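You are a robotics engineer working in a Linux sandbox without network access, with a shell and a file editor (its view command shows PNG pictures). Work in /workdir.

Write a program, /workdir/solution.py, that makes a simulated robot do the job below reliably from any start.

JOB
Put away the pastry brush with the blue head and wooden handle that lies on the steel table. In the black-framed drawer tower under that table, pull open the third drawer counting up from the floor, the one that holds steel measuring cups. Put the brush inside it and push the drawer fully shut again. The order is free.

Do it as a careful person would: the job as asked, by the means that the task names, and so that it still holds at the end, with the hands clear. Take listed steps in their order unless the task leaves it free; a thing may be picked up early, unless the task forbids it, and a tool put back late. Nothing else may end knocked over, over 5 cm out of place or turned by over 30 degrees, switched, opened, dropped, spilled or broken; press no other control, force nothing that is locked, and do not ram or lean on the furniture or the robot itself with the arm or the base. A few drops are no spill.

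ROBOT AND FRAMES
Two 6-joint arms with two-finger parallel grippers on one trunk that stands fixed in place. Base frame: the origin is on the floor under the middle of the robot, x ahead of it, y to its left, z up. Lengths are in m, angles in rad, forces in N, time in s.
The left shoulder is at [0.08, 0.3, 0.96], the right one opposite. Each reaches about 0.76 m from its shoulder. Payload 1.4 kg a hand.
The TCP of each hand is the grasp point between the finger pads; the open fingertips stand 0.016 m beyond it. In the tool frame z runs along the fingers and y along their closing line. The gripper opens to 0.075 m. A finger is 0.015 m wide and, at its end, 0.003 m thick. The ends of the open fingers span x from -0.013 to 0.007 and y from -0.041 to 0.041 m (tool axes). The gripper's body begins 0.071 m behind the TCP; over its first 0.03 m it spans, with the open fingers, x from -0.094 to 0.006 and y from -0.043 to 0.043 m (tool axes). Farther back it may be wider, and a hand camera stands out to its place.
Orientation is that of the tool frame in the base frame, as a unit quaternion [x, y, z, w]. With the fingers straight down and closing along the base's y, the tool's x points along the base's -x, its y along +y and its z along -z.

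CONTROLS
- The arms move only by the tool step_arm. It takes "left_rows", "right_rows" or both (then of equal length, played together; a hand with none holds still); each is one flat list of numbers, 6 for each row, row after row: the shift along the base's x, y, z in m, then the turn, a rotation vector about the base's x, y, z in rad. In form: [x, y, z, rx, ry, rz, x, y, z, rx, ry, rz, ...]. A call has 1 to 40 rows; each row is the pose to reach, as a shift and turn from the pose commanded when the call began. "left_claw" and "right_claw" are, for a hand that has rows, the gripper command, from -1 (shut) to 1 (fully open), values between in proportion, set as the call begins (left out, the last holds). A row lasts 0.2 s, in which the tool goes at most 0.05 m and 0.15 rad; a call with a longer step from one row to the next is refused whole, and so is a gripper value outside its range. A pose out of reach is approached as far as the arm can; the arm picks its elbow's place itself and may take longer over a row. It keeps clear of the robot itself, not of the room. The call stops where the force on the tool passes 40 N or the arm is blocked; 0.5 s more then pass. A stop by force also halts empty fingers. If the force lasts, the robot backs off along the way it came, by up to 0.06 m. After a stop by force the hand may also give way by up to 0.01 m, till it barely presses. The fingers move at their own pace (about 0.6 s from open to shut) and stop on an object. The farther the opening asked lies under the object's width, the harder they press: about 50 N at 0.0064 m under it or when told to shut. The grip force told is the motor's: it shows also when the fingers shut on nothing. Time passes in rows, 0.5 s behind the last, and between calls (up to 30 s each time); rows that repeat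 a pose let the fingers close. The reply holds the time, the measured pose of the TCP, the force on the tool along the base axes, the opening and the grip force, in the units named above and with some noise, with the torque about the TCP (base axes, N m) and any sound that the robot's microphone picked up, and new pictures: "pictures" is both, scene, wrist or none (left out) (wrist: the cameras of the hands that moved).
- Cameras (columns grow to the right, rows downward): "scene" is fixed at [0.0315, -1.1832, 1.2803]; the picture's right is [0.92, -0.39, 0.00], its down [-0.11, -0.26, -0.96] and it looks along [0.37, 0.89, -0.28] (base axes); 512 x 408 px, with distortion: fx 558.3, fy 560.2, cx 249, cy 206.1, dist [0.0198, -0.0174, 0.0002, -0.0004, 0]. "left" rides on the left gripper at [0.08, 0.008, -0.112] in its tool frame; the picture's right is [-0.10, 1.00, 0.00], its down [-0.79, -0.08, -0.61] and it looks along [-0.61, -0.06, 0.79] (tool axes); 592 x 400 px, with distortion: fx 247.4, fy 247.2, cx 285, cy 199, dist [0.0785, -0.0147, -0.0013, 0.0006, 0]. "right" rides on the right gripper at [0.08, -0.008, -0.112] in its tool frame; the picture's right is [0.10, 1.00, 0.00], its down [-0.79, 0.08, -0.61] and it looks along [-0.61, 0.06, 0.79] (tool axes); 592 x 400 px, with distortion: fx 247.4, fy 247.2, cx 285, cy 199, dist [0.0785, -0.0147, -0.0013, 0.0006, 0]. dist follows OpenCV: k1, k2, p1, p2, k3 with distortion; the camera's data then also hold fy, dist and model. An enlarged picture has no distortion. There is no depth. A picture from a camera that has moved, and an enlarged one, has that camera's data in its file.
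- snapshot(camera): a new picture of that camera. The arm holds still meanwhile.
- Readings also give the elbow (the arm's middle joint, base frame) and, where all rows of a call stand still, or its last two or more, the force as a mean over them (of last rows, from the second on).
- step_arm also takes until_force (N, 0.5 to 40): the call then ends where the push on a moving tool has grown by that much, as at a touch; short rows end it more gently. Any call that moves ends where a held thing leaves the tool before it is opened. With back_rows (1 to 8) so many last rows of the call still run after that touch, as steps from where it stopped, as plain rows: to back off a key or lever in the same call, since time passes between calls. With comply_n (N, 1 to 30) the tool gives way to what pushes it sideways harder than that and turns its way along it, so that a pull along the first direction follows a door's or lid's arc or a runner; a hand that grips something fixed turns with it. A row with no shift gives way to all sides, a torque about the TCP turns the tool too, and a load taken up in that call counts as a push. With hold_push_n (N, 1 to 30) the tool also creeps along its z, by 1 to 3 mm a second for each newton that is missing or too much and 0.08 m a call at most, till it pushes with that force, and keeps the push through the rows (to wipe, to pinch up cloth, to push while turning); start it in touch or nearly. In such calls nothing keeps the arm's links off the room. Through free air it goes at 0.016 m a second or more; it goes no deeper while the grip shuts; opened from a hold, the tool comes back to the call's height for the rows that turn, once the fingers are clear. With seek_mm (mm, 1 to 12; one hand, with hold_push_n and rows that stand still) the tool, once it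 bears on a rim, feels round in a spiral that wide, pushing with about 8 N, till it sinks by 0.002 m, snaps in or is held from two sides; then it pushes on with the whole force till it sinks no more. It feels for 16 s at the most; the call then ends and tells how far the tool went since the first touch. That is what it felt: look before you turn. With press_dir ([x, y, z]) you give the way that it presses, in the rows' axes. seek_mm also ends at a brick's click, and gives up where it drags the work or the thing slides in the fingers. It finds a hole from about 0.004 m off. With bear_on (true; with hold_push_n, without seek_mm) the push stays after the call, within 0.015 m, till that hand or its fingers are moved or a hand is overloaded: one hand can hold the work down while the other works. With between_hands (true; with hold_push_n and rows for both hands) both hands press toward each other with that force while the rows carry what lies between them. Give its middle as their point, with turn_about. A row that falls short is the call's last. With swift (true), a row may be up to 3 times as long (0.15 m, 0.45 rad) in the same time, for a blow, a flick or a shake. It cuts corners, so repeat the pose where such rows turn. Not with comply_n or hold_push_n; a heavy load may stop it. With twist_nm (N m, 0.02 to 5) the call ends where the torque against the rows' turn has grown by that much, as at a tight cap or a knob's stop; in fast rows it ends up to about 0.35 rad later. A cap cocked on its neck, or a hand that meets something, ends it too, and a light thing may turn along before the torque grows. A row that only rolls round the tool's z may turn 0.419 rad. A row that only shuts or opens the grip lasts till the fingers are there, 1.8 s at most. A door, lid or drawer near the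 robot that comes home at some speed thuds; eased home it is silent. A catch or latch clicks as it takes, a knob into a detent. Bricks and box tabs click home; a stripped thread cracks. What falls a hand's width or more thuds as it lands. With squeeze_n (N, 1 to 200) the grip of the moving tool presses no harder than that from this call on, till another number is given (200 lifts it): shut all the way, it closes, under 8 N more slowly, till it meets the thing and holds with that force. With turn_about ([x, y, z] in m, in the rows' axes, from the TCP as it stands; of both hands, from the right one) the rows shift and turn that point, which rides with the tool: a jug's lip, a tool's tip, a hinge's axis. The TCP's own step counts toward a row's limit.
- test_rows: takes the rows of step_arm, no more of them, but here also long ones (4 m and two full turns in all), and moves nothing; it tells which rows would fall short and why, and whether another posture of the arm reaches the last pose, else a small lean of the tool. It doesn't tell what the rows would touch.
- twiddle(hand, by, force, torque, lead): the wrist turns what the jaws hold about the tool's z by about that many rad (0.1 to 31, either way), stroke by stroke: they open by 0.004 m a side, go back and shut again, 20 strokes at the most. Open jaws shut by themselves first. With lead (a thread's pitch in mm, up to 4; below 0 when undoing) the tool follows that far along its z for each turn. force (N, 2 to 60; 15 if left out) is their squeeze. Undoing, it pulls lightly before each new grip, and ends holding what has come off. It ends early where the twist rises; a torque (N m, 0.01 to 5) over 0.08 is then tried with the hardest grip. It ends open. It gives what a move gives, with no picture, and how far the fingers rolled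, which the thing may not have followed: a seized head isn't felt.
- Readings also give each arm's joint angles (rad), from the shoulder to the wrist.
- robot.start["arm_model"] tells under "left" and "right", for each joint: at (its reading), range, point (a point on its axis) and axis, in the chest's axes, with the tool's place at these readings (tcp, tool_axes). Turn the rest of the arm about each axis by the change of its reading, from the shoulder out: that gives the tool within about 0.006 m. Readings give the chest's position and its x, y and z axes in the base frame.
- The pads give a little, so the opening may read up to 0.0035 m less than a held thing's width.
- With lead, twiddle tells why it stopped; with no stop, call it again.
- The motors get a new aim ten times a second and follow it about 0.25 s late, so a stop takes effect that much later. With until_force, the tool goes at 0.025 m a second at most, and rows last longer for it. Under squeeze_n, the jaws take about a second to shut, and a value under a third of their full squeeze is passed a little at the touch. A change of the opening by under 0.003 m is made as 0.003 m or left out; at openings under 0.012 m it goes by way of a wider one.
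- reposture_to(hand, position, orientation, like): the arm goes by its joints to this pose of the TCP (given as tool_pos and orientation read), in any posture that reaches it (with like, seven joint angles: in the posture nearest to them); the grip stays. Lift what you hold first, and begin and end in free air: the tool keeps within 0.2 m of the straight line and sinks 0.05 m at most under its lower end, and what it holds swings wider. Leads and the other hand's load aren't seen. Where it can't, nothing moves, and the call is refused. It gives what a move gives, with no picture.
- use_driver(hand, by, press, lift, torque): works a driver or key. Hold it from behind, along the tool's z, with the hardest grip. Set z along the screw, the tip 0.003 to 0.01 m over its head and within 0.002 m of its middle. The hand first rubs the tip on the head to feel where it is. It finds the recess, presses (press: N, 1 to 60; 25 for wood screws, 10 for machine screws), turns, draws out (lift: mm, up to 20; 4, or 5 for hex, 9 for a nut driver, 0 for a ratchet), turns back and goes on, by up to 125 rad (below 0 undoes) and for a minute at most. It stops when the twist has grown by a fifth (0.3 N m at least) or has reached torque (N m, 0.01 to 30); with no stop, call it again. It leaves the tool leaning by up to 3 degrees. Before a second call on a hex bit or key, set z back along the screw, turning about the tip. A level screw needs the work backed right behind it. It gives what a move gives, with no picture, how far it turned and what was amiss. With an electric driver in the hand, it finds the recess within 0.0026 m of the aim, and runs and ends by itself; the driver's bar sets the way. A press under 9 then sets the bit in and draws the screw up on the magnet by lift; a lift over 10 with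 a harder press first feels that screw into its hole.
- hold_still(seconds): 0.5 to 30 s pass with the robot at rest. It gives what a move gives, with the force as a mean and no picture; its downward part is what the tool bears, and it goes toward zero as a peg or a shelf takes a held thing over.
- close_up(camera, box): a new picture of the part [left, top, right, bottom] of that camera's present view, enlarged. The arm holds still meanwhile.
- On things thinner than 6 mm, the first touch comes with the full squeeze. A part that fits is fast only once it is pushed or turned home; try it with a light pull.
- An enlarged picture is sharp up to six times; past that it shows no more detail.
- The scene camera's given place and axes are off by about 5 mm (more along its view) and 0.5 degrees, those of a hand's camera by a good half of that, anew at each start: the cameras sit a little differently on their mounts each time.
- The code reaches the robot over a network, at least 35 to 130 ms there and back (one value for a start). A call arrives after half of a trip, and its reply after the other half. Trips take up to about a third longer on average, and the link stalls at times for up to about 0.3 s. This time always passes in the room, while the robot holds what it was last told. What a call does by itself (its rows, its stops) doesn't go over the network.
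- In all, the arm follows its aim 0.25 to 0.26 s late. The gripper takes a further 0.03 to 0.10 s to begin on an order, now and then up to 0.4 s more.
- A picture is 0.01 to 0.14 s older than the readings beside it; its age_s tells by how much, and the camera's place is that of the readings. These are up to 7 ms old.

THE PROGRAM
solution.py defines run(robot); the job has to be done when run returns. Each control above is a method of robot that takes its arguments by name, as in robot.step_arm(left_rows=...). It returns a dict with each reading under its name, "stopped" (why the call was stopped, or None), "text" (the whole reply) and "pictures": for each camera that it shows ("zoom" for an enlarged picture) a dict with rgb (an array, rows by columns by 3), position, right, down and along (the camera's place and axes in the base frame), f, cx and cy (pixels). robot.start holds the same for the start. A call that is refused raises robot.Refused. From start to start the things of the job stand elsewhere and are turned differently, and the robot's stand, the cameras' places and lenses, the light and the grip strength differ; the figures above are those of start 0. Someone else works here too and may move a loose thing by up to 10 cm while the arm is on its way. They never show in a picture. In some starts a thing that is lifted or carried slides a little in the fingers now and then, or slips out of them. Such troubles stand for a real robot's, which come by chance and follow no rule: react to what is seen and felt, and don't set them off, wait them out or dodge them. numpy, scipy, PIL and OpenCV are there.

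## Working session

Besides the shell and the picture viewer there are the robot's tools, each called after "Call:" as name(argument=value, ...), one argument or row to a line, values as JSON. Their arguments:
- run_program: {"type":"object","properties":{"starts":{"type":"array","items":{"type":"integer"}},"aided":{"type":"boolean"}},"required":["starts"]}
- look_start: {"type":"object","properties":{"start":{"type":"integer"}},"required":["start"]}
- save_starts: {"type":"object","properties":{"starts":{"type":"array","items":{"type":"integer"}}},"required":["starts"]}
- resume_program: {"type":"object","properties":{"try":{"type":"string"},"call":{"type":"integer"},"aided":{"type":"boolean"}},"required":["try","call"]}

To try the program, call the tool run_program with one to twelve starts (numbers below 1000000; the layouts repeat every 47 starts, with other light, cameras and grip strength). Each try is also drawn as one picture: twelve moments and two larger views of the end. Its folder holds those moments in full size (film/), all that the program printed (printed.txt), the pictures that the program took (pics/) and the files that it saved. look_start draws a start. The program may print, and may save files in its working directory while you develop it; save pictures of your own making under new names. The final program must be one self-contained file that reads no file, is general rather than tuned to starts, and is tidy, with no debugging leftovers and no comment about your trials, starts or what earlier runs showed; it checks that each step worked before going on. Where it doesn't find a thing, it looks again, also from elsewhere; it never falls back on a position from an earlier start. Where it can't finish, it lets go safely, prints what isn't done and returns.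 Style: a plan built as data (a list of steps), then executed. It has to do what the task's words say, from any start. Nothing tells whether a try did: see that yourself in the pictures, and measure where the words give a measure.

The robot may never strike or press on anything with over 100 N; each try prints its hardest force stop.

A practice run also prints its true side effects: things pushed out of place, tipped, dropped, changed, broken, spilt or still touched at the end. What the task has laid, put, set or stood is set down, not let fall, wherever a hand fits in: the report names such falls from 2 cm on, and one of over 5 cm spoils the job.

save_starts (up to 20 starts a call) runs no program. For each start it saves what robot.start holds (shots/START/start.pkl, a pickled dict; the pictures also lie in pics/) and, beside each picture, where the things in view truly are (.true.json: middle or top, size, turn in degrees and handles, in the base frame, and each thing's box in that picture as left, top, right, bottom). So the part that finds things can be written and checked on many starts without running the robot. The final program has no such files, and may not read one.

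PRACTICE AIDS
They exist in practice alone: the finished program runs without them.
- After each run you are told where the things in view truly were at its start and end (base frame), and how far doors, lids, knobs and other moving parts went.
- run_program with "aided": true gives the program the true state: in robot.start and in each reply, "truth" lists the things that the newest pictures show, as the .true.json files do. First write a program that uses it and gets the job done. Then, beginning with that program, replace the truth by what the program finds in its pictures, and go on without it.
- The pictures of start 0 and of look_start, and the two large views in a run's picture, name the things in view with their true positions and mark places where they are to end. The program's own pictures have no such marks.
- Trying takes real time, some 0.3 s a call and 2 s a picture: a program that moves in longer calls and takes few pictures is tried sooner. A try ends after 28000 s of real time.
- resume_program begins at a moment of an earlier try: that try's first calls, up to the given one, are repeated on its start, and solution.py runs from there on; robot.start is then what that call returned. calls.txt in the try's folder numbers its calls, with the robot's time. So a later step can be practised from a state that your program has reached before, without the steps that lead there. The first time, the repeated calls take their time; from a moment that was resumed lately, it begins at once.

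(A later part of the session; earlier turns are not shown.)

```bash
cd /workdir; cat src/d_brush.py src/e_cups.py src/f_arm.py
```

```text
# ---------------------------------------------------------------- the brush
# Its own frame lies under its middle, x toward the head.

BRUSH_END, FERRULE, HEAD_HALF, BRUSH_HEIGHT = 0.103, 0.044, 0.018, 0.011
HANDLE_PROFILE = ([-0.095, -0.04, -0.01, 0.015, FERRULE], [0.0087, 0.0083, 0.0087, 0.010, 0.0125])

BrushFit = namedtuple("BrushFit", "tool count share")


def brush_half_width(x):
    return np.where(x > FERRULE, HEAD_HALF, np.interp(x, *HANDLE_PROFILE))


def brush_balls():
    x = np.linspace(-0.095, 0.088, 13)
    return np.c_[x, 0 * x, 0 * x + BRUSH_HEIGHT / 2, brush_half_width(x + 0.01)]


def brush_outline(eye):
    """The brush's silhouette from the eye; outward is where the picture turns from warm to blue."""
    rows = []   # x, y, direction out of the brush, half height, edge radius, 1 for wood and -1 for blue
    for side in (1, -1):
        rows += [(x, side * brush_half_width(x), 0, side, 0.0045, 0.003, 1) for x in np.linspace(-0.092, 0.036, 17)]
        rows += [(x, side * 0.0172, 0, side, 0.005, 0.0015, -1) for x in np.linspace(0.05, 0.096, 8)]
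    rows += [(-0.0943 - 0.0087 * np.cos(a), 0.0087 * np.sin(a), -np.cos(a), np.sin(a), 0.0045, 0.003, 1)
             for a in np.linspace(-1.1, 1.1, 9)]
    x, y, out_x, out_y, half, radius, colour = np.array(rows, float).T
    middle, out = np.c_[x, y, 0 * x + BRUSH_HEIGHT / 2], np.c_[out_x, out_y, 0 * x]
    along = np.cross(EZ, out)
    normal = unit(np.cross(along, middle - eye))
    normal *= np.sign(np.sum(normal * out, 1))[:, None]
    points = middle + np.outer((half - radius) * np.sign(normal[:, 2]), EZ) + radius[:, None] * (normal - out)
    on_top = np.array([(FERRULE, y, 0.0103, 1) for y in np.linspace(-0.008, 0.008, 9)]
                      + [(BRUSH_END, y, 0.0098, -1) for y in np.linspace(-0.012, 0.012, 4)])
    return (np.vstack([points, on_top[:, :3]]), np.vstack([along, np.tile(EY, (len(on_top), 1))]),
            np.vstack([normal * colour[:, None], np.outer(on_top[:, 3], EX)]))


def brush_match(view, tool, poses):
    """For each pose, how much warmer the handle and how much bluer the head look than what is around them.

    A part that is out of view counts as faintly seen.
    """
    def tint(x, y):
        pixels = view.project(poses.place(np.c_[x, y, 0 * x + 0.008]), tool)
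        shown = view.shows(pixels)
        total = np.sum(np.clip(view.sample(view.tint, pixels), -0.5, 0.5) * shown, -1)
        return total / np.maximum(shown.sum(-1), len(x) / 3), shown.mean(-1)

    score = 1
    for stations, half, end, colour in ((np.linspace(-0.096, 0.035, 12), 0.003, -0.112, 1),
                                        (np.linspace(0.052, 0.094, 6), 0.009, 0.115, -1)):
        inside, seen = tint(*grid(stations, [-half, half]))
        around, _ = tint(*np.hstack([grid(stations, [-0.025 - half, 0.025 + half]), grid([end], [-half, 0, half])]))
        score = score * np.maximum(colour * (inside - around * (seen > 0)) + 0.1 * np.maximum(1 - 3 * seen, 0), 0)
    return np.sqrt(score)


def fit_outline(view, guesses, spread, moved):
    """The best fit of the brush's outline to the picture's colour edges, from several guesses.

    moved(guess, x) gives the tool's pose in the brush's frame; so does the fit.
    """
    fits = []
    for guess in guesses:
        outline = brush_outline((moved(guess, np.zeros(6)) @ view.mount).p)
        x, expected, found = track(view, view.warmth, lambda x: (moved(guess, x), outline, True),
                                   np.zeros(6), spread, (14, 10, 7, 5, 3, 2), 7)
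        fits.append(BrushFit(moved(guess, x), found.sum(), found.sum() / max(expected.sum(), 1)))
    return max(fits, key=lambda fit: fit.count * fit.share ** 4)


def fit_brush(view, tool, guess, spread):
    """The lying brush's pose refined on the picture, the number of points that fit and their share."""
    fit = fit_outline(view, [guess @ Pose(along * EX) for along in (0, -0.02, 0.02)], spread,
                      lambda pose, x: pose.nudged(x).inverse() @ tool)
    return tool @ fit.tool.inverse(), fit.count, fit.share


def search_brush(view, tool, level, area, last=None):
    """The pose of the brush lying at this level within an area (low and high corner), or None.

    Each blue patch is tried as its head, and so are the poses near its last one.
    """
    blue = cv2.morphologyEx(((view.tint < -0.17) & view.free).astype(np.uint8), cv2.MORPH_OPEN, np.ones((3, 3)))
    _, _, sizes, middles = cv2.connectedComponentsWithStats(blue)
    patches = view.on_level(np.nan_to_num(middles), tool, level + 0.008)[:, :2]
    heads = [patches[k] for k in np.argsort(-sizes[:, cv2.CC_STAT_AREA])
             if k and np.all((patches[k] > area[0] - 0.1) & (patches[k] < area[1] + 0.1))]
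    dx, dy, yaw = grid(np.linspace(-0.018, 0.018, 7), np.linspace(-0.018, 0.018, 7), np.radians(np.arange(0, 360, 4)))
    groups = [flat_pose(x + dx, y + dy, level, yaw) @ Pose(-0.073 * EX) for x, y in heads[:6]]
    if last is not None:
        near = np.linspace(-0.03, 0.03, 13)
        groups.append(flat_pose(*last.p[:2], level, last.yaw) @ flat_pose(*grid(near, near, [0], 8 * near)))
    guesses = []
    for poses in groups:
        scores = brush_match(view, tool, poses) * np.all((poses.p[:, :2] > area[0]) & (poses.p[:, :2] < area[1]), 1)
        guesses.append((scores.max(), poses[np.argmax(scores)]))
    for score, guess in sorted(guesses, key=lambda guess: -guess[0]):
        if score > 0.15:
            pose, count, share = fit_brush(view, tool, guess, [0.02, 0.02, 0.005, 0.012, 0.012, 0.2])
            if share > 0.55 and count * share > 13:
                return pose
    return None

# ---------------------------------------------------------------- the measuring cups

CUP_RADIUS, CUP_FOOT, CUP_TOP = 0.038, 0.034, 0.571
CUP_HANDLE, CUP_HANDLE_HALF = np.linspace(0.05, 0.116, 6), 0.008


def find_cups(view, tool, slide):
    """The cups that stand dark on the open drawer's floor, and their handles, as circles (x, y, radius)."""
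    def brightness(places, height):
        pixels = view.project(np.stack([places.real, places.imag, 0 * places.real + height], -1), tool)
        return np.where(view.shows(pixels), view.sample(view.grey, pixels), np.nan)

    def darkness(radius):
        ring = middles[:, None] + radius * np.exp(1j * np.linspace(0, 2 * np.pi, 16, endpoint=False))
        shade = 1 - np.maximum(brightness(ring, DRAWER_FLOOR), brightness(ring, CUP_TOP)) / white
        return np.clip(shade / 0.25 - 0.2, 0, 1)

    x, y = grid(np.arange(0.044, slide, 0.002) - slide, np.arange(-0.108, 0.109, 0.002))
    middles = x + 1j * y
    white = np.percentile(np.nan_to_num(brightness(middles, DRAWER_FLOOR)), 80) + 1
    scores = np.nansum(darkness(CUP_RADIUS - 0.006) - darkness(CUP_RADIUS + 0.004), 1) / 16
    scores[np.nansum(darkness(CUP_RADIUS / 2), 1) < 10] = 0
    ways = np.exp(1j * np.radians(np.arange(0, 360, 3)))[:, None]
    cups = []
    while scores.max() > 0.55:
        cup = np.mean(middles[(scores > scores.max() - 0.03) & (np.abs(middles - middles[np.argmax(scores)]) < 0.01)])
        scores[np.abs(middles - cup) < 1.9 * CUP_RADIUS] = 0
        left, on, right = (brightness(cup + ways * (CUP_HANDLE + 2j * k * CUP_HANDLE_HALF), CUP_TOP) for k in (1, 0, -1))
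        handle = cup + ways[np.argmax(np.nansum(np.fmin(left, right) - on, 1))] * CUP_HANDLE
        cups.append([(cup.real, cup.imag, CUP_RADIUS)] + [(p.real, p.imag, CUP_HANDLE_HALF) for p in handle])
    return cups


def cup_distance(balls, circles):
    """The least gap between any ball and the cups."""
    beside = np.linalg.norm(balls[..., None, :2] - circles[:, :2], axis=-1) - circles[:, 2]
    beside, above = beside.min(-1), balls[..., 2] - CUP_TOP
    distance = np.hypot(np.maximum(beside, 0), np.maximum(above, 0)) + np.minimum(np.maximum(beside, above), 0)
    return (distance - balls[..., 3]).min(-1)

# ---------------------------------------------------------------- the arms and what they could hit

UPPER_ARM, FOREARM, FOREARM_RISE, WRIST_LINK = 0.264, 0.245, 0.06, 0.0739
SHOULDER_OUT = 0.02                            # from the upright first joint to the shoulder
WRIST_TO_TCP = np.array([0.044, 0, 0.1663])    # tool axes
NEARLY_STRAIGHT = 0.37                         # the elbow's angle beyond which the arm is hard to steer
MOVING_JOINTS = [0, 1, 3, 4, 5, 6]
LINK_BALLS = ([[0, 0, z, 0.04] for z in (0.14, 0.18, 0.22, 0.264)],
              [[-0.03, 0, 0.02, 0.045]] + [[-0.06, 0, z, 0.038] for z in np.linspace(0.04, 0.245, 7)],
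              [[0, 0, 0.04, 0.036], [-0.058, 0, 0.07, 0.042]])
WRIST_BALL = 12
TRUNK = np.array([[[-0.3, -0.47, 0.795], [0.16, 0.47, 0.87]],     # the robot's bench and its mast
                  [[-0.3, -0.07, 0.0], [0.08, 0.07, 2.0]]])


class Chain:
    """One arm's kinematics in the base frame.

    Joint angles q run along the last axis: swing, shoulder, elbow, wrist pitch, wrist
    yaw and roll, counted as for the right arm.
    """

    def __init__(self, start, hand):
        model = start["arm_model"][hand]
        self.signs = np.array([-SIDE[hand], 1, 1, 1, -SIDE[hand], -SIDE[hand]])
        self.base = np.r_[model["point"][0][:2], model["point"][1][2]] + start["chest position"]
        self.low, self.high = np.sort(self.counted(np.array(model["range"]).T), 0) + [[0.012], [-0.012]]
        self.low[2] = NEARLY_STRAIGHT

    def counted(self, readings):
        return (np.asarray(readings)[..., MOVING_JOINTS] - [0, 0, 0, 0, np.pi / 2, 0]) * self.signs

    def frames(self, q):
        """The poses of the upper arm, the forearm, the wrist link and the tool."""
        swing, shoulder, elbow, pitch, yaw, roll = np.moveaxis(q, -1, 0)
        upper = Pose(self.base, euler("Z", swing)) @ Pose(SHOULDER_OUT * EX, euler("Y", shoulder))
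        fore = upper @ Pose(UPPER_ARM * EZ, euler("Y", elbow))
        link = fore @ Pose([-FOREARM_RISE, 0, FOREARM], euler("Y", pitch))
        return upper, fore, link, link @ Pose(WRIST_LINK * EZ, euler("XZ", yaw, roll)) @ Pose(WRIST_TO_TCP)

    def tool(self, q):
        return self.frames(q)[-1]

    def joints(self, tool):
        """The joint angles for tool poses; the elbow comes out straight where they are out of reach."""
        x, z = tool.R[..., 0], tool.R[..., 2]
        wrist = tool.p - tool.R @ WRIST_TO_TCP - self.base
        swing = np.arctan2(wrist[..., 1], wrist[..., 0])
        out = np.stack([np.cos(swing), np.sin(swing), 0 * swing], -1)
        lean = np.arctan2(np.sum(z * out, -1), z[..., 2]) % (2 * np.pi)
        r = np.hypot(wrist[..., 0], wrist[..., 1]) - SHOULDER_OUT - WRIST_LINK * np.sin(lean)
        h = wrist[..., 2] - WRIST_LINK * np.cos(lean)
        a, b = UPPER_ARM, np.hypot(FOREARM, FOREARM_RISE)
        bend = np.arccos(np.clip((r * r + h * h - a * a - b * b) / (2 * a * b), -1, 1))
        shoulder = np.arctan2(r, h) - np.arctan2(b * np.sin(bend), a + b * np.cos(bend))
        elbow = bend + np.arctan2(FOREARM_RISE, FOREARM)
        belly = np.cos(lean)[..., None] * out - np.sin(lean)[..., None] * EZ
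        return np.stack([swing, shoulder, elbow, lean - shoulder - elbow,
                         np.arcsin(np.clip(np.sum(z * np.cross(out, EZ), -1), -1, 1)),
                         np.arctan2(np.sum(x * np.cross(z, belly), -1), np.sum(x * belly, -1))], -1)

    def slack(self, q):
        """How far the joints are from their limits, and the arm from being stretched."""
        bend = np.maximum(q[..., 2] - np.arctan2(FOREARM_RISE, FOREARM), 0)
        return np.minimum(np.minimum(q - self.low, self.high - q).min(-1), 0.16 * bend ** 2 - 0.003)

    def balls(self, q, at_tool):
        """Balls (x, y, z, radius) that cover the arm up to the wrist, and then these ones that ride on the tool."""
        parts = zip(self.frames(q), (*LINK_BALLS, at_tool))
        return np.concatenate([carried(frame, np.array(balls)) for frame, balls in parts], -2)


def carried(pose, balls):
    centres = pose.place(balls[..., :3])
    return np.concatenate([centres, np.broadcast_to(balls[..., 3:], centres.shape[:-1] + (1,))], -1)


def finger_balls(opening):
    """Points along the edges of both fingers, as balls without radius, in tool axes."""
    edges = [(1, 5), (3, 6), (3, 8), (0, 4), (2, 6), (6, 8), (5, 8), (9, 10)]
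    points = np.vstack([np.linspace(f[a], f[b], 8) for f in (finger(1, opening), finger(-1, opening))
                        for a, b in edges])
    return np.c_[points, np.zeros(len(points))]


def palm_balls():
    """Balls that cover the gripper's rail, motor and camera, in tool axes."""
    rail = [[x, y, -0.079, 0.008] for x in np.linspace(-0.086, -0.002, 5) for y in (-0.035, 0, 0.035)]
    motor = [[-0.044, 0, z, 0.031] for z in (-0.105, -0.135, -0.165)] + [[-0.08, 0, -0.098, 0.018]]
    camera = [[0.088, 0, -0.119, 0.021]] + [[x, 0, -0.125, 0.009] for x in (0, 0.02, 0.04, 0.06)]
    return np.array(rail + motor + camera)


def box_distance(balls, boxes):
    """The least gap, up to 0.06 m, between any ball and any box (low corner, high corner); below 0 they overlap."""
    gaps = np.full(balls.shape[:-2], 0.06)
    *centres, radii = np.moveaxis(balls, -1, 0).copy()
    for low, high in boxes:
        beyond = np.array([np.maximum(a - c, c - b) for a, b, c in zip(low, high, centres)])
        farthest = beyond.max(0)
        if np.any(farthest - radii < gaps[..., None]):
            distance = np.sqrt(np.sum(np.maximum(beyond, 0) ** 2, 0)) + np.minimum(farthest, 0)
            gaps = np.minimum(gaps, (distance - radii).min(-1))
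    return gaps


def table_boxes():
    return np.array([[[TABLE_FRONT, TABLE_RIGHT, TABLE_UNDER], [1.5, TABLE_LEFT, TABLE_TOP]]])


def room_boxes():
    """The neighbouring table, the tables' legs, and the trays with the mug."""
    return np.array([[[-0.11, -1.5, TABLE_UNDER], [1.5, -0.335, 0.925]],
                     [[-0.125, -1.5, 0], [1.5, -0.265, TABLE_UNDER]],
                     [[-0.125, 0.38, 0], [-0.06, 0.43, TABLE_UNDER]],
                     [[-0.115, 0.115, TABLE_TOP], [1.5, TABLE_LEFT, 0.93]],
                     [[0, 0.135, TABLE_TOP], [1.5, TABLE_LEFT, 1.0]]])


def bar_box(k, slide=0.0):
    z, x = BAR_HEIGHTS[k], -slide
    return [[x - BAR_OUT - BAR_RADIUS, -BAR_HALF, z - BAR_RADIUS], [x, BAR_HALF, z + BAR_RADIUS]]


def tower_boxes():
    """The tower and its bars, without the third drawer; what lies above that drawer comes first."""
    return np.array([[[-FRAME_PROUD, -0.178, FRONT_SPANS[THIRD][1]], [0.4, 0.178, TABLE_UNDER]], bar_box(3), bar_box(4),
                     [[-FRAME_PROUD, -0.178, 0], [0.4, 0.178, DRAWER_FLOOR]], bar_box(0), bar_box(1),
                     [[-FRAME_PROUD, -0.178, 0], [0.4, -FRONT_HALF, TABLE_UNDER]],
                     [[-FRAME_PROUD, FRONT_HALF, 0], [0.4, 0.178, TABLE_UNDER]]])


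def fixed_boxes():
    return np.vstack([table_boxes(), room_boxes(), tower_boxes()])


def drawer_block(slide):
    return np.array([[[-slide, -FRONT_HALF, FRONT_SPANS[THIRD][0]], [0.4, FRONT_HALF, DRAWER_RIM]]])


def drawer_walls(slide):
    inner = FRONT_HALF - DRAWER_WALL
    return np.array([[[-slide, -FRONT_HALF, 0.51], [DRAWER_WALL - slide, FRONT_HALF, DRAWER_RIM]],
                     [[-slide, -FRONT_HALF, 0.51], [0.4, -inner, DRAWER_RIM]],
                     [[-slide, inner, 0.51], [0.4, FRONT_HALF, DRAWER_RIM]], bar_box(THIRD, slide)])
```

```bash
cd /workdir; cat src/g_motion.py
```

```text
# ---------------------------------------------------------------- moving

FULL_OPENING = 0.075
JOINT_LAG = np.array([0.004, 0.011, 0.006, 0.006, 0.006, 0.005])   # how far friction holds a joint back
ERROR_SPREAD = np.r_[np.radians([0.8, 1, 1.2, 3, 1.8, 3]), [0.004] * 3]   # of each joint, and of the TCP at home
FAST, SLOW = 0.035, 0.005                                          # m a row
PALM = palm_balls()


def joint_line(a, b, step=0.04):
    return np.linspace(a, b, int(np.abs(b - a).max() / step) + 2)


def pose_line(a, b, count=12):
    return a.nudged(np.linspace(0, 1, count)[:, None] * a.step_to(b))


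class Arm:
    """One arm. Postures q are joint readings; poses are true ones in the tower's frame."""

    def __init__(self, rig, hand):
        self.rig, self.hand = rig, hand
        self.chain = Chain(rig.robot.start, hand)
        self.offsets = np.zeros(6)   # how far the joints truly are from their readings
        self.drift = np.zeros(3)     # how far the whole arm truly is from where those joints would put it
        self.sightings = []          # postures, each with the tool's true pose
        self.grip = None             # while it holds the brush: the tool's pose in the brush's frame
        self.read(rig.robot.start)
        self.home = self.aim = self.q

    def read(self, reply):
        self.reading = Pose(reply[self.hand + "_tool_pos"],
                            Rotation.from_quat(reply[self.hand + "_orientation"]).as_matrix())
        self.q = self.chain.joints(self.reading)
        self.opening = reply[self.hand + "_gripper_width"]
        if self.hand in (reply.get("pictures") or {}):
            self.view = View(reply["pictures"][self.hand], self.reading, self.opening)
        self.force = np.array(reply[self.hand + "_ft_force"]) @ self.rig.tower.R  #dbg

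    def assume(self, errors):
        """Take these as the joints' offsets and the TCP's error at home, where the readings place it best."""
        self.offsets = errors[:6]
        self.drift = errors[6:] + self.chain.tool(self.home).p - self.chain.tool(self.home + self.offsets).p

    def misfits(self):
        """How far the sightings are from what the readings give, in units of their doubt."""
        if not self.sightings:
            return []
        q, places, axes = map(np.array, zip(*self.sightings))
        far = np.linalg.norm((Pose(places, axes) @ self.view.mount).p - [0, 0, 0.6], axis=1)
        doubt = np.repeat(np.c_[0.001 + 0.03 * far ** 2, 0.005 + 0.04 * far ** 2], 3, 1)
        return (self.tool(q).step_to(Pose(places, axes)) / doubt).ravel()

    def frame(self):
        """The pose of this arm's base frame."""
        return self.rig.tower.inverse() @ Pose(self.drift)

    def tool(self, q=None):
        return self.frame() @ self.chain.tool((self.q if q is None else q) + self.offsets)

    def base(self):
        return (self.frame() @ Pose(self.chain.base)).p

    def posture(self, tool):
        return self.chain.joints(self.frame().inverse() @ tool) - self.offsets

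    def raised(self, tool, height):
        """The pose lifted: straight up, or toward the shoulder too where the elbow or the wrist is near its limit."""
        slants = np.interp(self.posture(tool)[2], [0.8, 1.3], [0.45, 0]) + np.linspace(0, 0.8, 9)
        poses = tool.shifted(height * (EZ + np.outer(slants, unit((self.base() - tool.p) * [1, 1, 0]))))
        enough = min(0.03, 0.7 * self.slack(self.posture(tool)))
        return poses[np.argmax(np.minimum(self.slack(self.posture(poses)), enough))]

    def slack(self, q):
        return np.minimum(self.chain.slack(q), self.chain.slack(q + self.offsets * np.eye(6)[2]))

    def hand_balls(self):
        """Balls that cover the palm, the fingers and what they hold, in tool axes."""
        held = [] if self.grip is None else [carried(self.grip.inverse(), brush_balls())]
        return np.vstack([PALM, finger_balls(self.opening)[::2], *held])

    def body_gap(self, q, boxes):
        """How clear the arm and the palm stay of these boxes, the robot's trunk and the joints' limits."""
        return self._gap(q, self.chain.balls(q + self.offsets, PALM), boxes)

    def _gap(self, q, balls, boxes):
        return np.minimum.reduce([box_distance(carried(self.frame(), balls), boxes),
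                                  box_distance(balls, TRUNK) - 0.005, 0.4 * self.slack(q)])

    def gauge(self):
        """A function that tells for postures how clear the whole arm and its load stay of everything."""
        boxes, hand = self.rig.obstacles(), self.hand_balls()
        other = next(arm for arm in self.rig.arms if arm is not self)
        theirs = carried(Pose(other.drift - self.drift),
                         other.chain.balls(other.q + other.offsets, other.hand_balls()[::2]))

        def gap(q):
            balls = self.chain.balls(q + self.offsets, hand)
            mine = balls[:, ::2, None]
            apart = np.linalg.norm(mine[..., :3] - theirs[:, :3], axis=-1) - mine[..., 3] - theirs[:, 3]
            ahead = balls[:, WRIST_BALL, 0] - self.chain.base[0]
            return np.minimum.reduce([self._gap(q, balls, boxes), apart.min((1, 2)) - 0.03, ahead - 0.06])

        return gap

    def route(self, goal):
        """Postures to pass on a short free way to the goal. Only near its ends may it be narrow."""
        ends, chance, gap = np.array([self.q, goal]), self.rig.chance, self.gauge()
        end_places, end_gaps = self.tool(ends).p, gap(ends)

        def clear(q):
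            away = np.linalg.norm(self.tool(q).p[:, None] - end_places, axis=-1)
            return gap(q) >= np.minimum((end_gaps - 0.006 + 0.08 * away).min(1), 0.035)

        def free(*postures):
            line = np.vstack([joint_line(a, b) for a, b in zip(postures, postures[1:])])
            return clear(line[2::5]).all() and clear(line).all()

        def link(tree, via):
            nearest = sorted(tree, key=lambda branch: np.abs(branch[-1] - via).sum() + 0.3 * len(branch))[:3]
            return next((branch for branch in nearest if free(branch[-1], via)), None)

        def taut(route):
            for share in chance.random(60):
                k = 1 + int(share * (len(route) - 2))
                before, after = route[k - 1], route[k + 1]
                via = route[k] + 0.8 * chance.random(6) ** 2 * ((before + after) / 2 - route[k])
                if free(before, after):
                    del route[k]
                elif free(before, via, after):
                    route[k] = via
            return route[1:]

        if free(self.q, goal):
            return [goal]
        trees = [[self.q]], [[goal]]
        vias = (self.q + (goal - self.q) * chance.uniform(-0.2, 1.2, (2000, 1)).clip(0, 1)
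                + np.linspace(0.1, 0.7, 2000)[:, None] * chance.normal(size=(2000, 6)))
        for via in (via for batch in np.split(vias, 40) for via in batch[clear(batch)]):
            links = [link(tree, via) for tree in trees]
            if all(links):
                return taut(links[0] + [via] + links[1][::-1])
            for tree, branch in zip(trees, links):
                if branch:
                    tree.append(branch + [via])
        raise Trouble(f"the {self.hand} arm finds no free way")

    def step(self, aims, **options):
        """One call of step_arm, with a row for each of these postures. Gives why it stopped, or None."""
        rows = self.chain.tool(self.aim).step_to(self.chain.tool(np.array(aims)))
        reply = self.rig.robot.step_arm(**{self.hand + "_rows": rows.ravel().tolist()}, **options)
        self.read(reply)
        stopped = reply["stopped"]
        if "out of reach" in reply["text"]:
            stopped = f"the {self.hand} arm came to the end of its reach"
        self.aim = self.q if stopped else aims[-1]
        if self.grip is not None and (self.opening < 0.008 or "left the tool" in (reply["stopped"] or "")):
            self.grip = None
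            raise Slip(self)
        return stopped

    def play(self, postures, pace):
        """Go through these postures, easing in and out and leading each joint by its lag.

        Gives why it stopped, or None.
        """
        fine = np.vstack([joint_line(a, b, 0.002) for a, b in zip([self.q, *postures], postures)])
        lead = np.clip(self.aim - self.q, -2 * JOINT_LAG, 2 * JOINT_LAG)
        aims = list(joint_line(self.aim, self.q + lead, 0.002))
        for q, move in zip(fine, np.diff(fine, axis=0, prepend=fine[:1])):
            lead = lead + np.sign(move) * np.clip(JOINT_LAG - np.sign(move) * lead, 0, 3 * np.abs(move))
            aims.append(q + lead)
        aims = np.clip(aims, self.chain.low, self.chain.high)
        poses = self.chain.tool(aims)
        turns = np.linalg.norm(turn_of(poses.R[1:] @ np.swapaxes(poses.R[:-1], 1, 2)), axis=1)
        effort = np.maximum(np.linalg.norm(np.diff(poses.p, axis=0), axis=1) / pace, turns / min(0.11, 8 * pace))
        done = np.r_[0, np.cumsum(effort + 1e-9)]
        sizes = np.r_[0.5, np.ones(int(done[-1])), 0.5, 0.25, 0]
        marks = np.cumsum(sizes) / sizes.sum() * done[-1]
        rows = np.stack([np.interp(marks, done, joint) for joint in aims.T], 1)
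        for first in range(0, len(rows), 40):
            stopped = self.step(rows[first:first + 40])
            if stopped:
                return stopped
        return None

    def travel(self, goal):
        """Go to a posture by a free way."""
        stopped = self.play(self.route(goal), FAST)
        if stopped or np.abs(self.q - goal).max() > 0.2:
            raise Trouble(stopped or f"the {self.hand} arm fell short of its goal")

    def slide_to(self, tool, pace=SLOW):
        """Move the tool in a straight line. Gives why it stopped, or None."""
        return self.play(self.posture(pose_line(self.tool(), tool))[1:], pace)

    def glide(self, tool, pace=SLOW):
        """Move the tool in a straight line, where nothing should stop it."""
        stopped = self.slide_to(tool, pace)
        if stopped:
            raise Trouble(stopped)

    def feel_to(self, tool):
        """Creep toward a pose in short steps, longer where it sticks, till the hand is there or gets no farther.

        The force readings are no guide here: the joints' friction alone can feel like a touch.
        """
        way, stalls = unit(tool.p - self.tool().p), 0
        for _ in range(30):
            left = (tool.p - self.tool().p) @ way
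            stopped = self.slide_to(tool.shifted(-max(left - 0.004 * (1 + stalls), 0) * way), 0.003)
            stalls = stalls + 1 if (tool.p - self.tool().p) @ way > left - 0.001 else 0
            if stopped or left < 0.004 or stalls == 3:
                break
        print('  feel', _, stalls, self.tool().step_to(tool) * np.repeat([1000, 57.3], 3), self.force, (stopped or '')[:70], trued(self.rig))  #dbg

    def settle(self, tool):
        """Go to a pose in free air and correct what the joints' friction leaves over."""
        for within in (0.0015, 0.0015, 0.002, 0.003, 0.003):
            self.glide(tool, 2 * SLOW)
            if np.linalg.norm(self.tool().p - tool.p) < within:
                return

    def set_jaws(self, opening):
        """Open or shut the fingers while the arm stands still."""
        claw = float(np.clip(2 * opening / FULL_OPENING - 1, -1, 1))
        self.step([self.aim] * 3, **{self.hand + "_claw": claw})

    def look(self):
        self.step([self.aim], pictures="wrist")
        return self.view

    def sees(self, tools, points):
        """Which of these points the camera has in view from each of these poses."""
        local = tools.inverse().place(points)
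        ahead = (local - self.view.mount.p) @ self.view.mount.R[:, 2] > 0.05
        return ahead & self.view.shows(self.view.project(local, ORIGIN))

    def survey(self, points, distances, count, hidden=None, steep=0.3):
        """Bring the camera to up to count places from which it sees these points, those least seen first."""
        self.rig.call_on(self)
        self.set_jaws(FULL_OPENING)
        middle = points.mean(0)
        heading = self.posture(Pose(middle, euler("Y", np.pi)))[0] - self.rig.tower.yaw
        yaw, pitch, roll, distance = grid(heading + np.radians([-30, -15, 0, 15, 30]), np.radians(range(30, 106, 12)),
                                          np.radians(range(-90, 91, 30)), distances)
        behind = -self.view.mount.p - distance[:, None] * unit(np.array([-0.33, 0, 1]))
        tools = Pose(middle, euler("ZYZ", yaw, np.pi / 2 + pitch, roll)) @ Pose(behind)
        postures = self.posture(tools)
        usable = self.slack(postures) > 0.1
        usable[usable] = self.gauge()(postures[usable]) > 0.04
        tools, postures, distance = tools[usable], postures[usable], distance[usable]
        seen = self.sees(tools, points)
        eyes = (tools @ self.view.mount).p
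        if hidden:
            seen &= ~np.array([hidden(points, eye) for eye in eyes], bool).reshape(seen.shape)
        merit = steep * unit(eyes - middle)[:, 2] - 0.6 * distance
        wanted = np.ones(len(points))
        for _ in range(min(count, len(postures))):
            best = np.argmax(seen @ wanted / wanted.sum() + merit - 0.03 * np.abs(postures - self.q).sum(1))
            wanted[seen[best]] *= 0.3
            merit -= 0.5 * (np.linalg.norm(eyes - eyes[best], axis=1) < 0.08)
            self.travel(postures[best])
            yield


class Rig:
    """The robot, and what it has found out about the room."""

    def __init__(self, robot):
        self.robot, self.chance = robot, np.random.default_rng(0)
        self.tower = Pose(3 * EX)   # in the base frame; far off till it is seen
        self.slide = 0.0            # how far the third drawer stands out
        self.cups = None            # circles on the open drawer's floor
        self.spots = None           # where the brush could lie beside them
        self.room = {}              # for each hand and carrying grip, its room to spare in the drawer
        self.brush = None           # its pose where it was last seen on the table
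        self.taken_at = None        # the tool's pose where it last pinched the brush
        self.stowed = False         # whether it was seen lying in the drawer
        self.arms = [Arm(self, hand) for hand in SIDE]

    def obstacles(self):
        return np.vstack([fixed_boxes(), drawer_block(self.slide), [bar_box(THIRD, self.slide)]])

    def nearest_first(self, points):
        return sorted(self.arms, key=lambda arm: np.linalg.norm(arm.base() - points.mean(0)))

    def call_on(self, worker):
        """Send every other arm back to where it began."""
        for arm in self.arms:
            if arm is not worker and np.abs(arm.q - arm.home).max() > 0.08:
                arm.travel(arm.home)

    def sighted(self, arm, tool):
        """Note the true pose that a picture gave, and fit the tower's place and the arms' errors anew."""
        arm.sightings.append((arm.q, tool.p, tool.R))
        seen = arm.reading @ tool.inverse()

        def misfit(x):
            self.tower = flat_pose(*(seen.p[:2] + x[:2]), 0, seen.yaw + x[2])
            for each, errors in zip(self.arms, np.split(x[3:], 2)):
                each.assume(errors)
            return np.concatenate([x[3:] / np.tile(ERROR_SPREAD, 2), *(each.misfits() for each in self.arms)])

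        misfit(least_squares(misfit, np.zeros(21), loss="soft_l1", f_scale=2.5, x_scale=0.01, max_nfev=12).x)
```

```bash
cd /workdir; cat src/h_drawer.py src/i_grips.py
```

```text
# ---------------------------------------------------------------- working the drawer

PULL, OPEN_ENOUGH, SHUT_ENOUGH = 0.278, 0.24, 0.005
BAR_LEGS = [[[-BAR_OUT, y - BAR_RADIUS, BAR_HEIGHTS[THIRD] - BAR_RADIUS],
             [0, y + BAR_RADIUS, BAR_HEIGHTS[THIRD] + BAR_RADIUS]] for y in (-0.07, 0.07)]

# Where the hand may meet the shut drawer, with which point (tool axes), and how far the fingers are open.
Hold = namedtuple("Hold", "spots contact opening")
BY_BAR = Hold([np.array([-BAR_OUT, y, BAR_HEIGHTS[THIRD]]) for y in (-0.05, -0.04, -0.025, 0, 0.025, 0.04, 0.05)],
              np.array([-0.002, 0, 0.005]), 0.032)
BY_FRONT = Hold([np.array([0, y, z]) for y in (-0.115, 0.115) for z in (0.565, 0.59)], np.array([0, 0, 0.018]), 0.002)


class Stroke:
    """An arm's way along the drawer's travel. The hand pitches down as it comes out from under the table."""

    def __init__(self, arm, hold, spot, facing, skew, pitches):
        self.arm, self.hold, self.spot = arm, hold, spot
        self.facing, self.skew, self.pitches = facing, skew, pitches

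    def tool(self, slide, off=0):
        """The tool's pose at the drawer when that is so far out; with off = 1, drawn back from it."""
        share = np.clip(slide / PULL, 0, 1)
        pitch = self.pitches[0] + (self.pitches[1] - self.pitches[0]) * share
        axes = euler("YZ", pitch, self.skew) @ np.c_[EY, EZ, EX] @ euler("Z", np.pi * self.facing)
        contact = self.hold.contact + np.multiply.outer(off * (0.06 - 0.025 * share), EZ)
        return Pose(self.spot - np.multiply.outer(slide, EX), axes) @ Pose(-contact)

    def slide(self):
        """How far out the drawer is, if the hand is at its spot."""
        return self.spot[0] - (self.arm.tool() @ Pose(self.hold.contact)).p[0]


def plan_stroke(rig, hold, first, last, least_gap):
    """The stroke between two slides that keeps clearest of the furniture and the joints' limits, or None."""
    slides, offs = np.r_[first, np.linspace(first, last, 7), last], np.r_[1, np.zeros(7), 1]
    pitches = np.radians(np.arange(10, 76, 5))
    inner, outer = grid(np.arange(len(pitches)), np.arange(len(pitches)))
    profiles = np.rint(inner[:, None] + np.outer(outer - inner, np.clip(slides / PULL, 0, 1))).astype(int)
    awkward = 0.01 * pitches[inner] + 0.004 * np.abs(pitches[outer] - pitches[inner])
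    fingers, shut_fingers = finger_balls(hold.opening), finger_balls(0.01)
    fingers = fingers[fingers[:, 2] < -0.008]
    best, best_score = None, -1
    for arm, spot, facing, skew in product(rig.arms, hold.spots, (0, 1), np.radians(np.arange(-45, 46, 4.5))):
        tools = Stroke(arm, hold, spot, facing, skew, [pitches[:, None]] * 2).tool(slides, offs)
        q = arm.posture(tools)
        if (arm.slack(q) > 0).any(0).all():
            with_drawer = tools.shifted(np.outer(slides, EX))
            gaps = np.minimum.reduce([
                arm.body_gap(q, fixed_boxes()), box_distance(carried(tools, fingers), fixed_boxes()) + 0.012,
                box_distance(carried(with_drawer, PALM), [bar_box(THIRD), *drawer_block(0)]) + 0.012,
                4 * box_distance(carried(with_drawer, fingers), drawer_block(0)) + 0.015,
                3 * box_distance(carried(with_drawer, shut_fingers), BAR_LEGS) + 0.015])
            gaps = np.minimum(gaps[profiles, np.arange(len(slides))].min(1), 0.04)
            scores = np.where(gaps > least_gap, gaps - awkward - 0.01 * abs(skew) - 0.02 * abs(spot[1]), -1)
            k = np.argmax(scores)
            if scores[k] > best_score:
                best, best_score = Stroke(arm, hold, spot, facing, skew, pitches[[inner[k], outer[k]]]), scores[k]
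                rig.dbg = gaps[k]  #dbg
    if best: print('stroke', best.arm.hand, best.spot, best.facing, np.degrees(best.skew), np.degrees(best.pitches), round(rig.dbg, 3))  #dbg
    return best


def sight_tower(arm, slide_doubt=1e-4, cups=()):
    """Look at the tower from where the hand is, and note how far the third drawer stands out.

    Gives the pose in which the tower appears to this hand, or None.
    """
    view, rig = arm.look(), arm.rig

    def guesses():
        yield arm.tool(), rig.slide, 1
        yield arm.tool(), rig.slide, 2
        if slide_doubt > 0.005:
            yield from ((arm.tool(), slide, 1) for slide in np.arange(0, PULL, 0.02))
        if rig.slide < 0.05:
            yield from ((tool, rig.slide, 2) for tool in rough_poses(view, arm.tool(), rig.chance))

    fits = []
    for tool, slide, scale in guesses():
        fits.append(fit_tower(view, tool, slide, np.r_[[0.01 * scale] * 3, [0.04] * 3, slide_doubt],
                              [20, 14] * (scale - 1) + [14, 10, 8, 6, 4, 3, 2], cups))
        if fits[-1].share > 0.78:
            break
    fit = max(fits, key=lambda fit: fit.share * min(fit.count, 60))
    print('  sight', arm.hand, len(fits), fit.count, round(fit.share, 2), round(fit.slide, 4), arm.tool().step_to(fit.tool) * np.repeat([1000, 57.3], 3))  #dbg
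    note(arm, 'tower', None, fit=(fit.tool.p, fit.tool.R), fslide=fit.slide, count=fit.count, share=fit.share)  #dbg
    if fit.count < 30 or fit.share < (0.6 if len(cups) else 0.7):
        return None
    rig.sighted(arm, fit.tool)
    if slide_doubt > 0.001:
        rig.slide = max(fit.slide, 0)
    return arm.tool() @ fit.tool.inverse()


def find_tower(rig):
    """Find the tower from where the hands are, then see it from near by with each, to learn how its readings err."""
    for roll in (0, 0.6, -0.6):
        if any(arm.sightings for arm in rig.arms):
            break
        for arm in rig.arms:
            if roll:
                arm.play([arm.home + [0, 0, 0, 0, 0, roll]], FAST)
            for fit in search_tower(arm.look() if roll else arm.view):
                rig.sighted(arm, fit.tool)
    if not any(arm.sightings for arm in rig.arms):
        raise Trouble("no drawer tower is to be seen")
    points = front_edges(np.array([-0.3, 0, 0.8]))[:, 2:5]
    points = points[points[:, 2] > 0.28][::4]

    def hidden(points, eye):
        return behind_table(points, eye) | (unit(points - eye)[:, 0] < 0.45)

    for arm in rig.arms:
        seen = 0
        for _ in arm.survey(points, [0.28, 0.34, 0.4], 5, hidden):
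            seen += sight_tower(arm, 0.01 if rig.slide else 0.0001) is not None
            if seen == 2:
                break
        if not seen:
            raise Trouble(f"the {arm.hand} hand does not make out the tower from near by")


def look_into_drawer(rig):
    """Look down at the third drawer from one place after another. Yields each view with the tool's true pose."""
    x, y = grid(np.linspace(0.02, 0.2, 5), np.linspace(-0.13, 0.13, 6))
    points = np.c_[x - max(rig.slide, OPEN_ENOUGH), y, 0 * x + 0.54]
    for arm in rig.nearest_first(points):
        for _ in arm.survey(points, [0.26, 0.32, 0.38], 2, steep=0.6):
            tower = sight_tower(arm, 0.01)
            if tower is not None:
                yield arm.view, tower.inverse() @ arm.tool()


def approach(stroke):
    """Bring the hand before its spot on the drawer."""
    if stroke is None:
        raise Trouble("neither arm can follow the drawer's travel")
    arm, rig = stroke.arm, stroke.arm.rig
    rig.call_on(arm)
    arm.set_jaws(stroke.hold.opening)
    arm.travel(arm.posture(stroke.tool(rig.slide + 0.012 * (stroke.hold is BY_FRONT), 1)))
    return arm


def let_go(stroke):
    """Open the fingers if they are on the bar, and draw the hand back from the drawer."""
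    arm = stroke.arm
    arm.set_jaws(stroke.hold.opening)
    arm.slide_to(arm.tool().backed(0.035), 0.01)


def take_bar(stroke):
    """Grip the bar from just before it. Gives the pose in which the tower appears to the hand that holds it."""
    arm, rig = stroke.arm, stroke.arm.rig
    tower = sight_tower(arm, 0.01 if rig.slide else 0.0001)
    if tower is None and rig.slide < 0.05:
        raise Trouble("the drawer's bar is not to be made out from close by")
    tower = tower or ORIGIN
    grip = tower @ stroke.tool(rig.slide)
    arm.settle(grip.backed(0.025))
    arm.feel_to(grip.backed(-0.003))
    arm.set_jaws(0)
    print(' gripped', arm.opening, arm.tool().step_to(grip) * 1000, arm.force)  #dbg
    if not 0.006 < arm.opening < 0.017:
        let_go(stroke)
        raise Trouble("the fingers missed the bar")
    return tower.shifted(arm.tool().p - grip.p)


def open_drawer(rig):
    stroke = plan_stroke(rig, BY_BAR, rig.slide, PULL, 0)
    arm = approach(stroke)
    tower = take_bar(stroke)
    before = stroke.slide()
    arm.play(arm.posture(tower @ stroke.tool(np.linspace(rig.slide, PULL, 27)[1:])), 0.014)
    rig.slide += stroke.slide() - before
    print(' pulled', rig.slide, arm.opening, arm.force)  #dbg
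    let_go(stroke)


def shut_drawer(rig):
    """Push the drawer till it stops, by its front or else by its bar, and look whether it is flush."""
    stroke = plan_stroke(rig, BY_FRONT, rig.slide, 0, 0.018) or plan_stroke(rig, BY_BAR, rig.slide, 0, 0)
    arm = approach(stroke)
    tower = take_bar(stroke) if stroke.hold is BY_BAR else ORIGIN
    way = np.linspace(rig.slide + 0.01 * (stroke.hold is BY_FRONT), 0.024, 25)
    if not arm.play(arm.posture(tower @ stroke.tool(way)), 0.012):
        arm.feel_to(tower @ stroke.tool(-0.035))
    rig.slide = max(stroke.slide(), 0)
    let_go(stroke)
    arm.glide(stroke.tool(rig.slide + 0.005, 1), 0.012)
    if sight_tower(arm, 0.01) is None and next(look_into_drawer(rig), None) is None:
        raise Trouble("the drawer's front is not to be made out")
    if rig.slide > SHUT_ENOUGH:
        raise Trouble(f"the drawer still stands out by {rig.slide:.3f} m")


# ---------------------------------------------------------------- grips, and where each can lay the brush down

PINCH_POINT = np.array([0.002, 0, 0.011])      # tool axes
RELEASE_GAP = 0.01                             # how much wider than the brush the fingers open in the drawer
CUP_GRACE = 0.004                              # the loose cups give way to a graze
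DESCENT = np.linspace(0, 0.12, 7)


def tips_at(points, axes, opening):
    """Tool poses with the pads' ends over these points and the lowest fingertip level with them."""
    x, y, z = np.moveaxis(axes[..., 2, :], -1, 0)
    reach = axes @ PINCH_POINT
    reach[..., 2] = np.minimum(0.007 * x, -0.008 * x) - np.abs(y) * (opening / 2 + 0.003) + 0.016 * z
    return Pose(points - reach, axes)


class Pinches:
    """Ways to pinch the lying brush near one end, the fingers pointing down and toward the other end.

    skew turns the hand about the upright and tilt about the brush's length; tools are in the brush's frame.
    """

    def __init__(self, stations, pitches, skews=(0,), tilts=(0,)):
        self.station, self.pitch, self.skew, self.tilt = grid(stations, *map(np.radians, (pitches, skews, tilts)))
        self.width = 2 * brush_half_width(self.station + 0.005)
        spare = np.where(self.tilt == 0, 0.024, 0.016)
        self.opening = self.width / np.cos(self.skew) + 0.015 * np.abs(np.tan(self.skew)) + spare
        axes = euler("ZXY", self.skew + np.pi * (self.station > 0), self.tilt, np.pi / 2 + self.pitch)
        self.tools = tips_at(np.outer(self.station, EX), axes, self.opening)


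CARRYING = Pinches([-0.075, -0.05, 0.055, 0.078], range(45, 61, 5))
SHIFTING = Pinches([-0.09, -0.08, -0.06, -0.03, 0.053, 0.07, 0.083, 0.093], [26, 30, 34, 38, 41, 44, 47, 50, 55, 62],
                   range(-36, 37, 9), [-16, -8, 0, 8, 16])


def reach_gap(arm, tools):
    """How clear the arm and the palm stay at these poses; below 0 where they are out of reach."""
    q = arm.posture(tools)
    gaps = 0.4 * arm.slack(q)
    gaps[gaps > 0] = arm.body_gap(q[gaps > 0], arm.rig.obstacles())
    return gaps


def drawer_gap(rig, balls):
    """How clear these balls stay of the cups, the drawer's walls and the tower above it."""
    boxes = np.vstack([drawer_walls(rig.slide), tower_boxes()[:2]])
    return np.minimum(cup_distance(balls, rig.cups) + CUP_GRACE, box_distance(balls, boxes))


def drawer_spots(rig):
    """Rows (x, y, yaw) where the brush would lie on the drawer's floor clear of the walls and the cups."""
    x, yaw, y = np.meshgrid(np.arange(0.034, 0.18, 0.012) - rig.slide, np.radians(np.arange(0, 360, 7.5)),
                            np.arange(-0.05, 0.051, 0.005), indexing="ij")
    gaps = drawer_gap(rig, carried(flat_pose(x, y, DRAWER_FLOOR, yaw), brush_balls()))
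    return np.stack([x, y, yaw], -1)[(gaps > 0.008) & (gaps >= gaps.max(-1, keepdims=True) - 0.001)]


def best_placing(arm, grip, width, rounds):
    """Search the drawer for where this grip best lays the brush down.

    Gives the room to spare, the tool's pose and the way up from there (for each metre of height).
    """
    rig = arm.rig
    furniture = np.vstack([fixed_boxes(), drawer_walls(rig.slide)])
    brush, fingers = carried(grip.inverse(), brush_balls()), finger_balls(width + RELEASE_GAP)
    balls = np.vstack([brush, fingers, PALM])

    def judge(rows):
        """Rows are x, y, yaw, dip and roll of the brush, and the slant of its way down."""
        tools = Pose(rows[:, :3] * [1, 1, 0], euler("ZYX", *rows[:, 2:5].T)) @ grip
        undersides = tools.place(brush[:, :3])[..., 2] - BRUSH_HEIGHT / 2
        lowest = np.minimum(undersides.min(1), tools.place(fingers[:, :3])[..., 2].min(1))
        tools = tools.shifted(np.outer(DRAWER_FLOOR - lowest, EZ))
        ups = EZ - rows[:, 5:] * unit(tools.R[..., 2] * [1, 1, 0])
        gaps = np.minimum(0.2 * arm.slack(arm.posture(tools)), 0.015)
        for height in DESCENT:
            live = gaps > -0.008
            at = tools[live].shifted(height * ups[live])
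            gaps[live] = np.minimum.reduce([gaps[live], drawer_gap(rig, carried(at, balls)),
                                            arm.body_gap(arm.posture(at), furniture) - 0.002])
        fall = undersides.mean(1) - lowest
        return gaps - 0.15 * fall - np.maximum(fall - 0.012, 0) - np.abs(rows[:, 4:]) @ [0.006, 0.003], tools, ups

    def scattered(rows, count, spread):
        changes = rig.chance.normal(size=(count * len(rows), 6)) * [0.007, 0.006, 0.08, 0.06, 0.15, 0.1]
        return np.repeat(rows, count, 0) + spread * changes

    rows = np.c_[rig.spots, np.zeros((len(rig.spots), 2)), np.full(len(rig.spots), 0.15)]
    rows = np.vstack([rows, scattered(rows, rounds // 4, np.array([0.3, 0.3, 0.3, 1.3, 1.3, 1]))])
    scores = judge(rows)[0]
    for spread in np.geomspace(1, 0.2, rounds):
        order = np.argsort(-scores)
        lengthwise = np.abs(np.cos(rows[order, 2])) > 0.7
        kept = np.r_[order[lengthwise][:5], order[~lengthwise][:3]]
        tried = scattered(rows[kept], 8, spread)
        rows, scores = np.vstack([rows[kept], tried]), np.r_[scores[kept], judge(tried)[0]]
    return [found[0] for found in judge(rows[[np.argmax(scores)]])]
```

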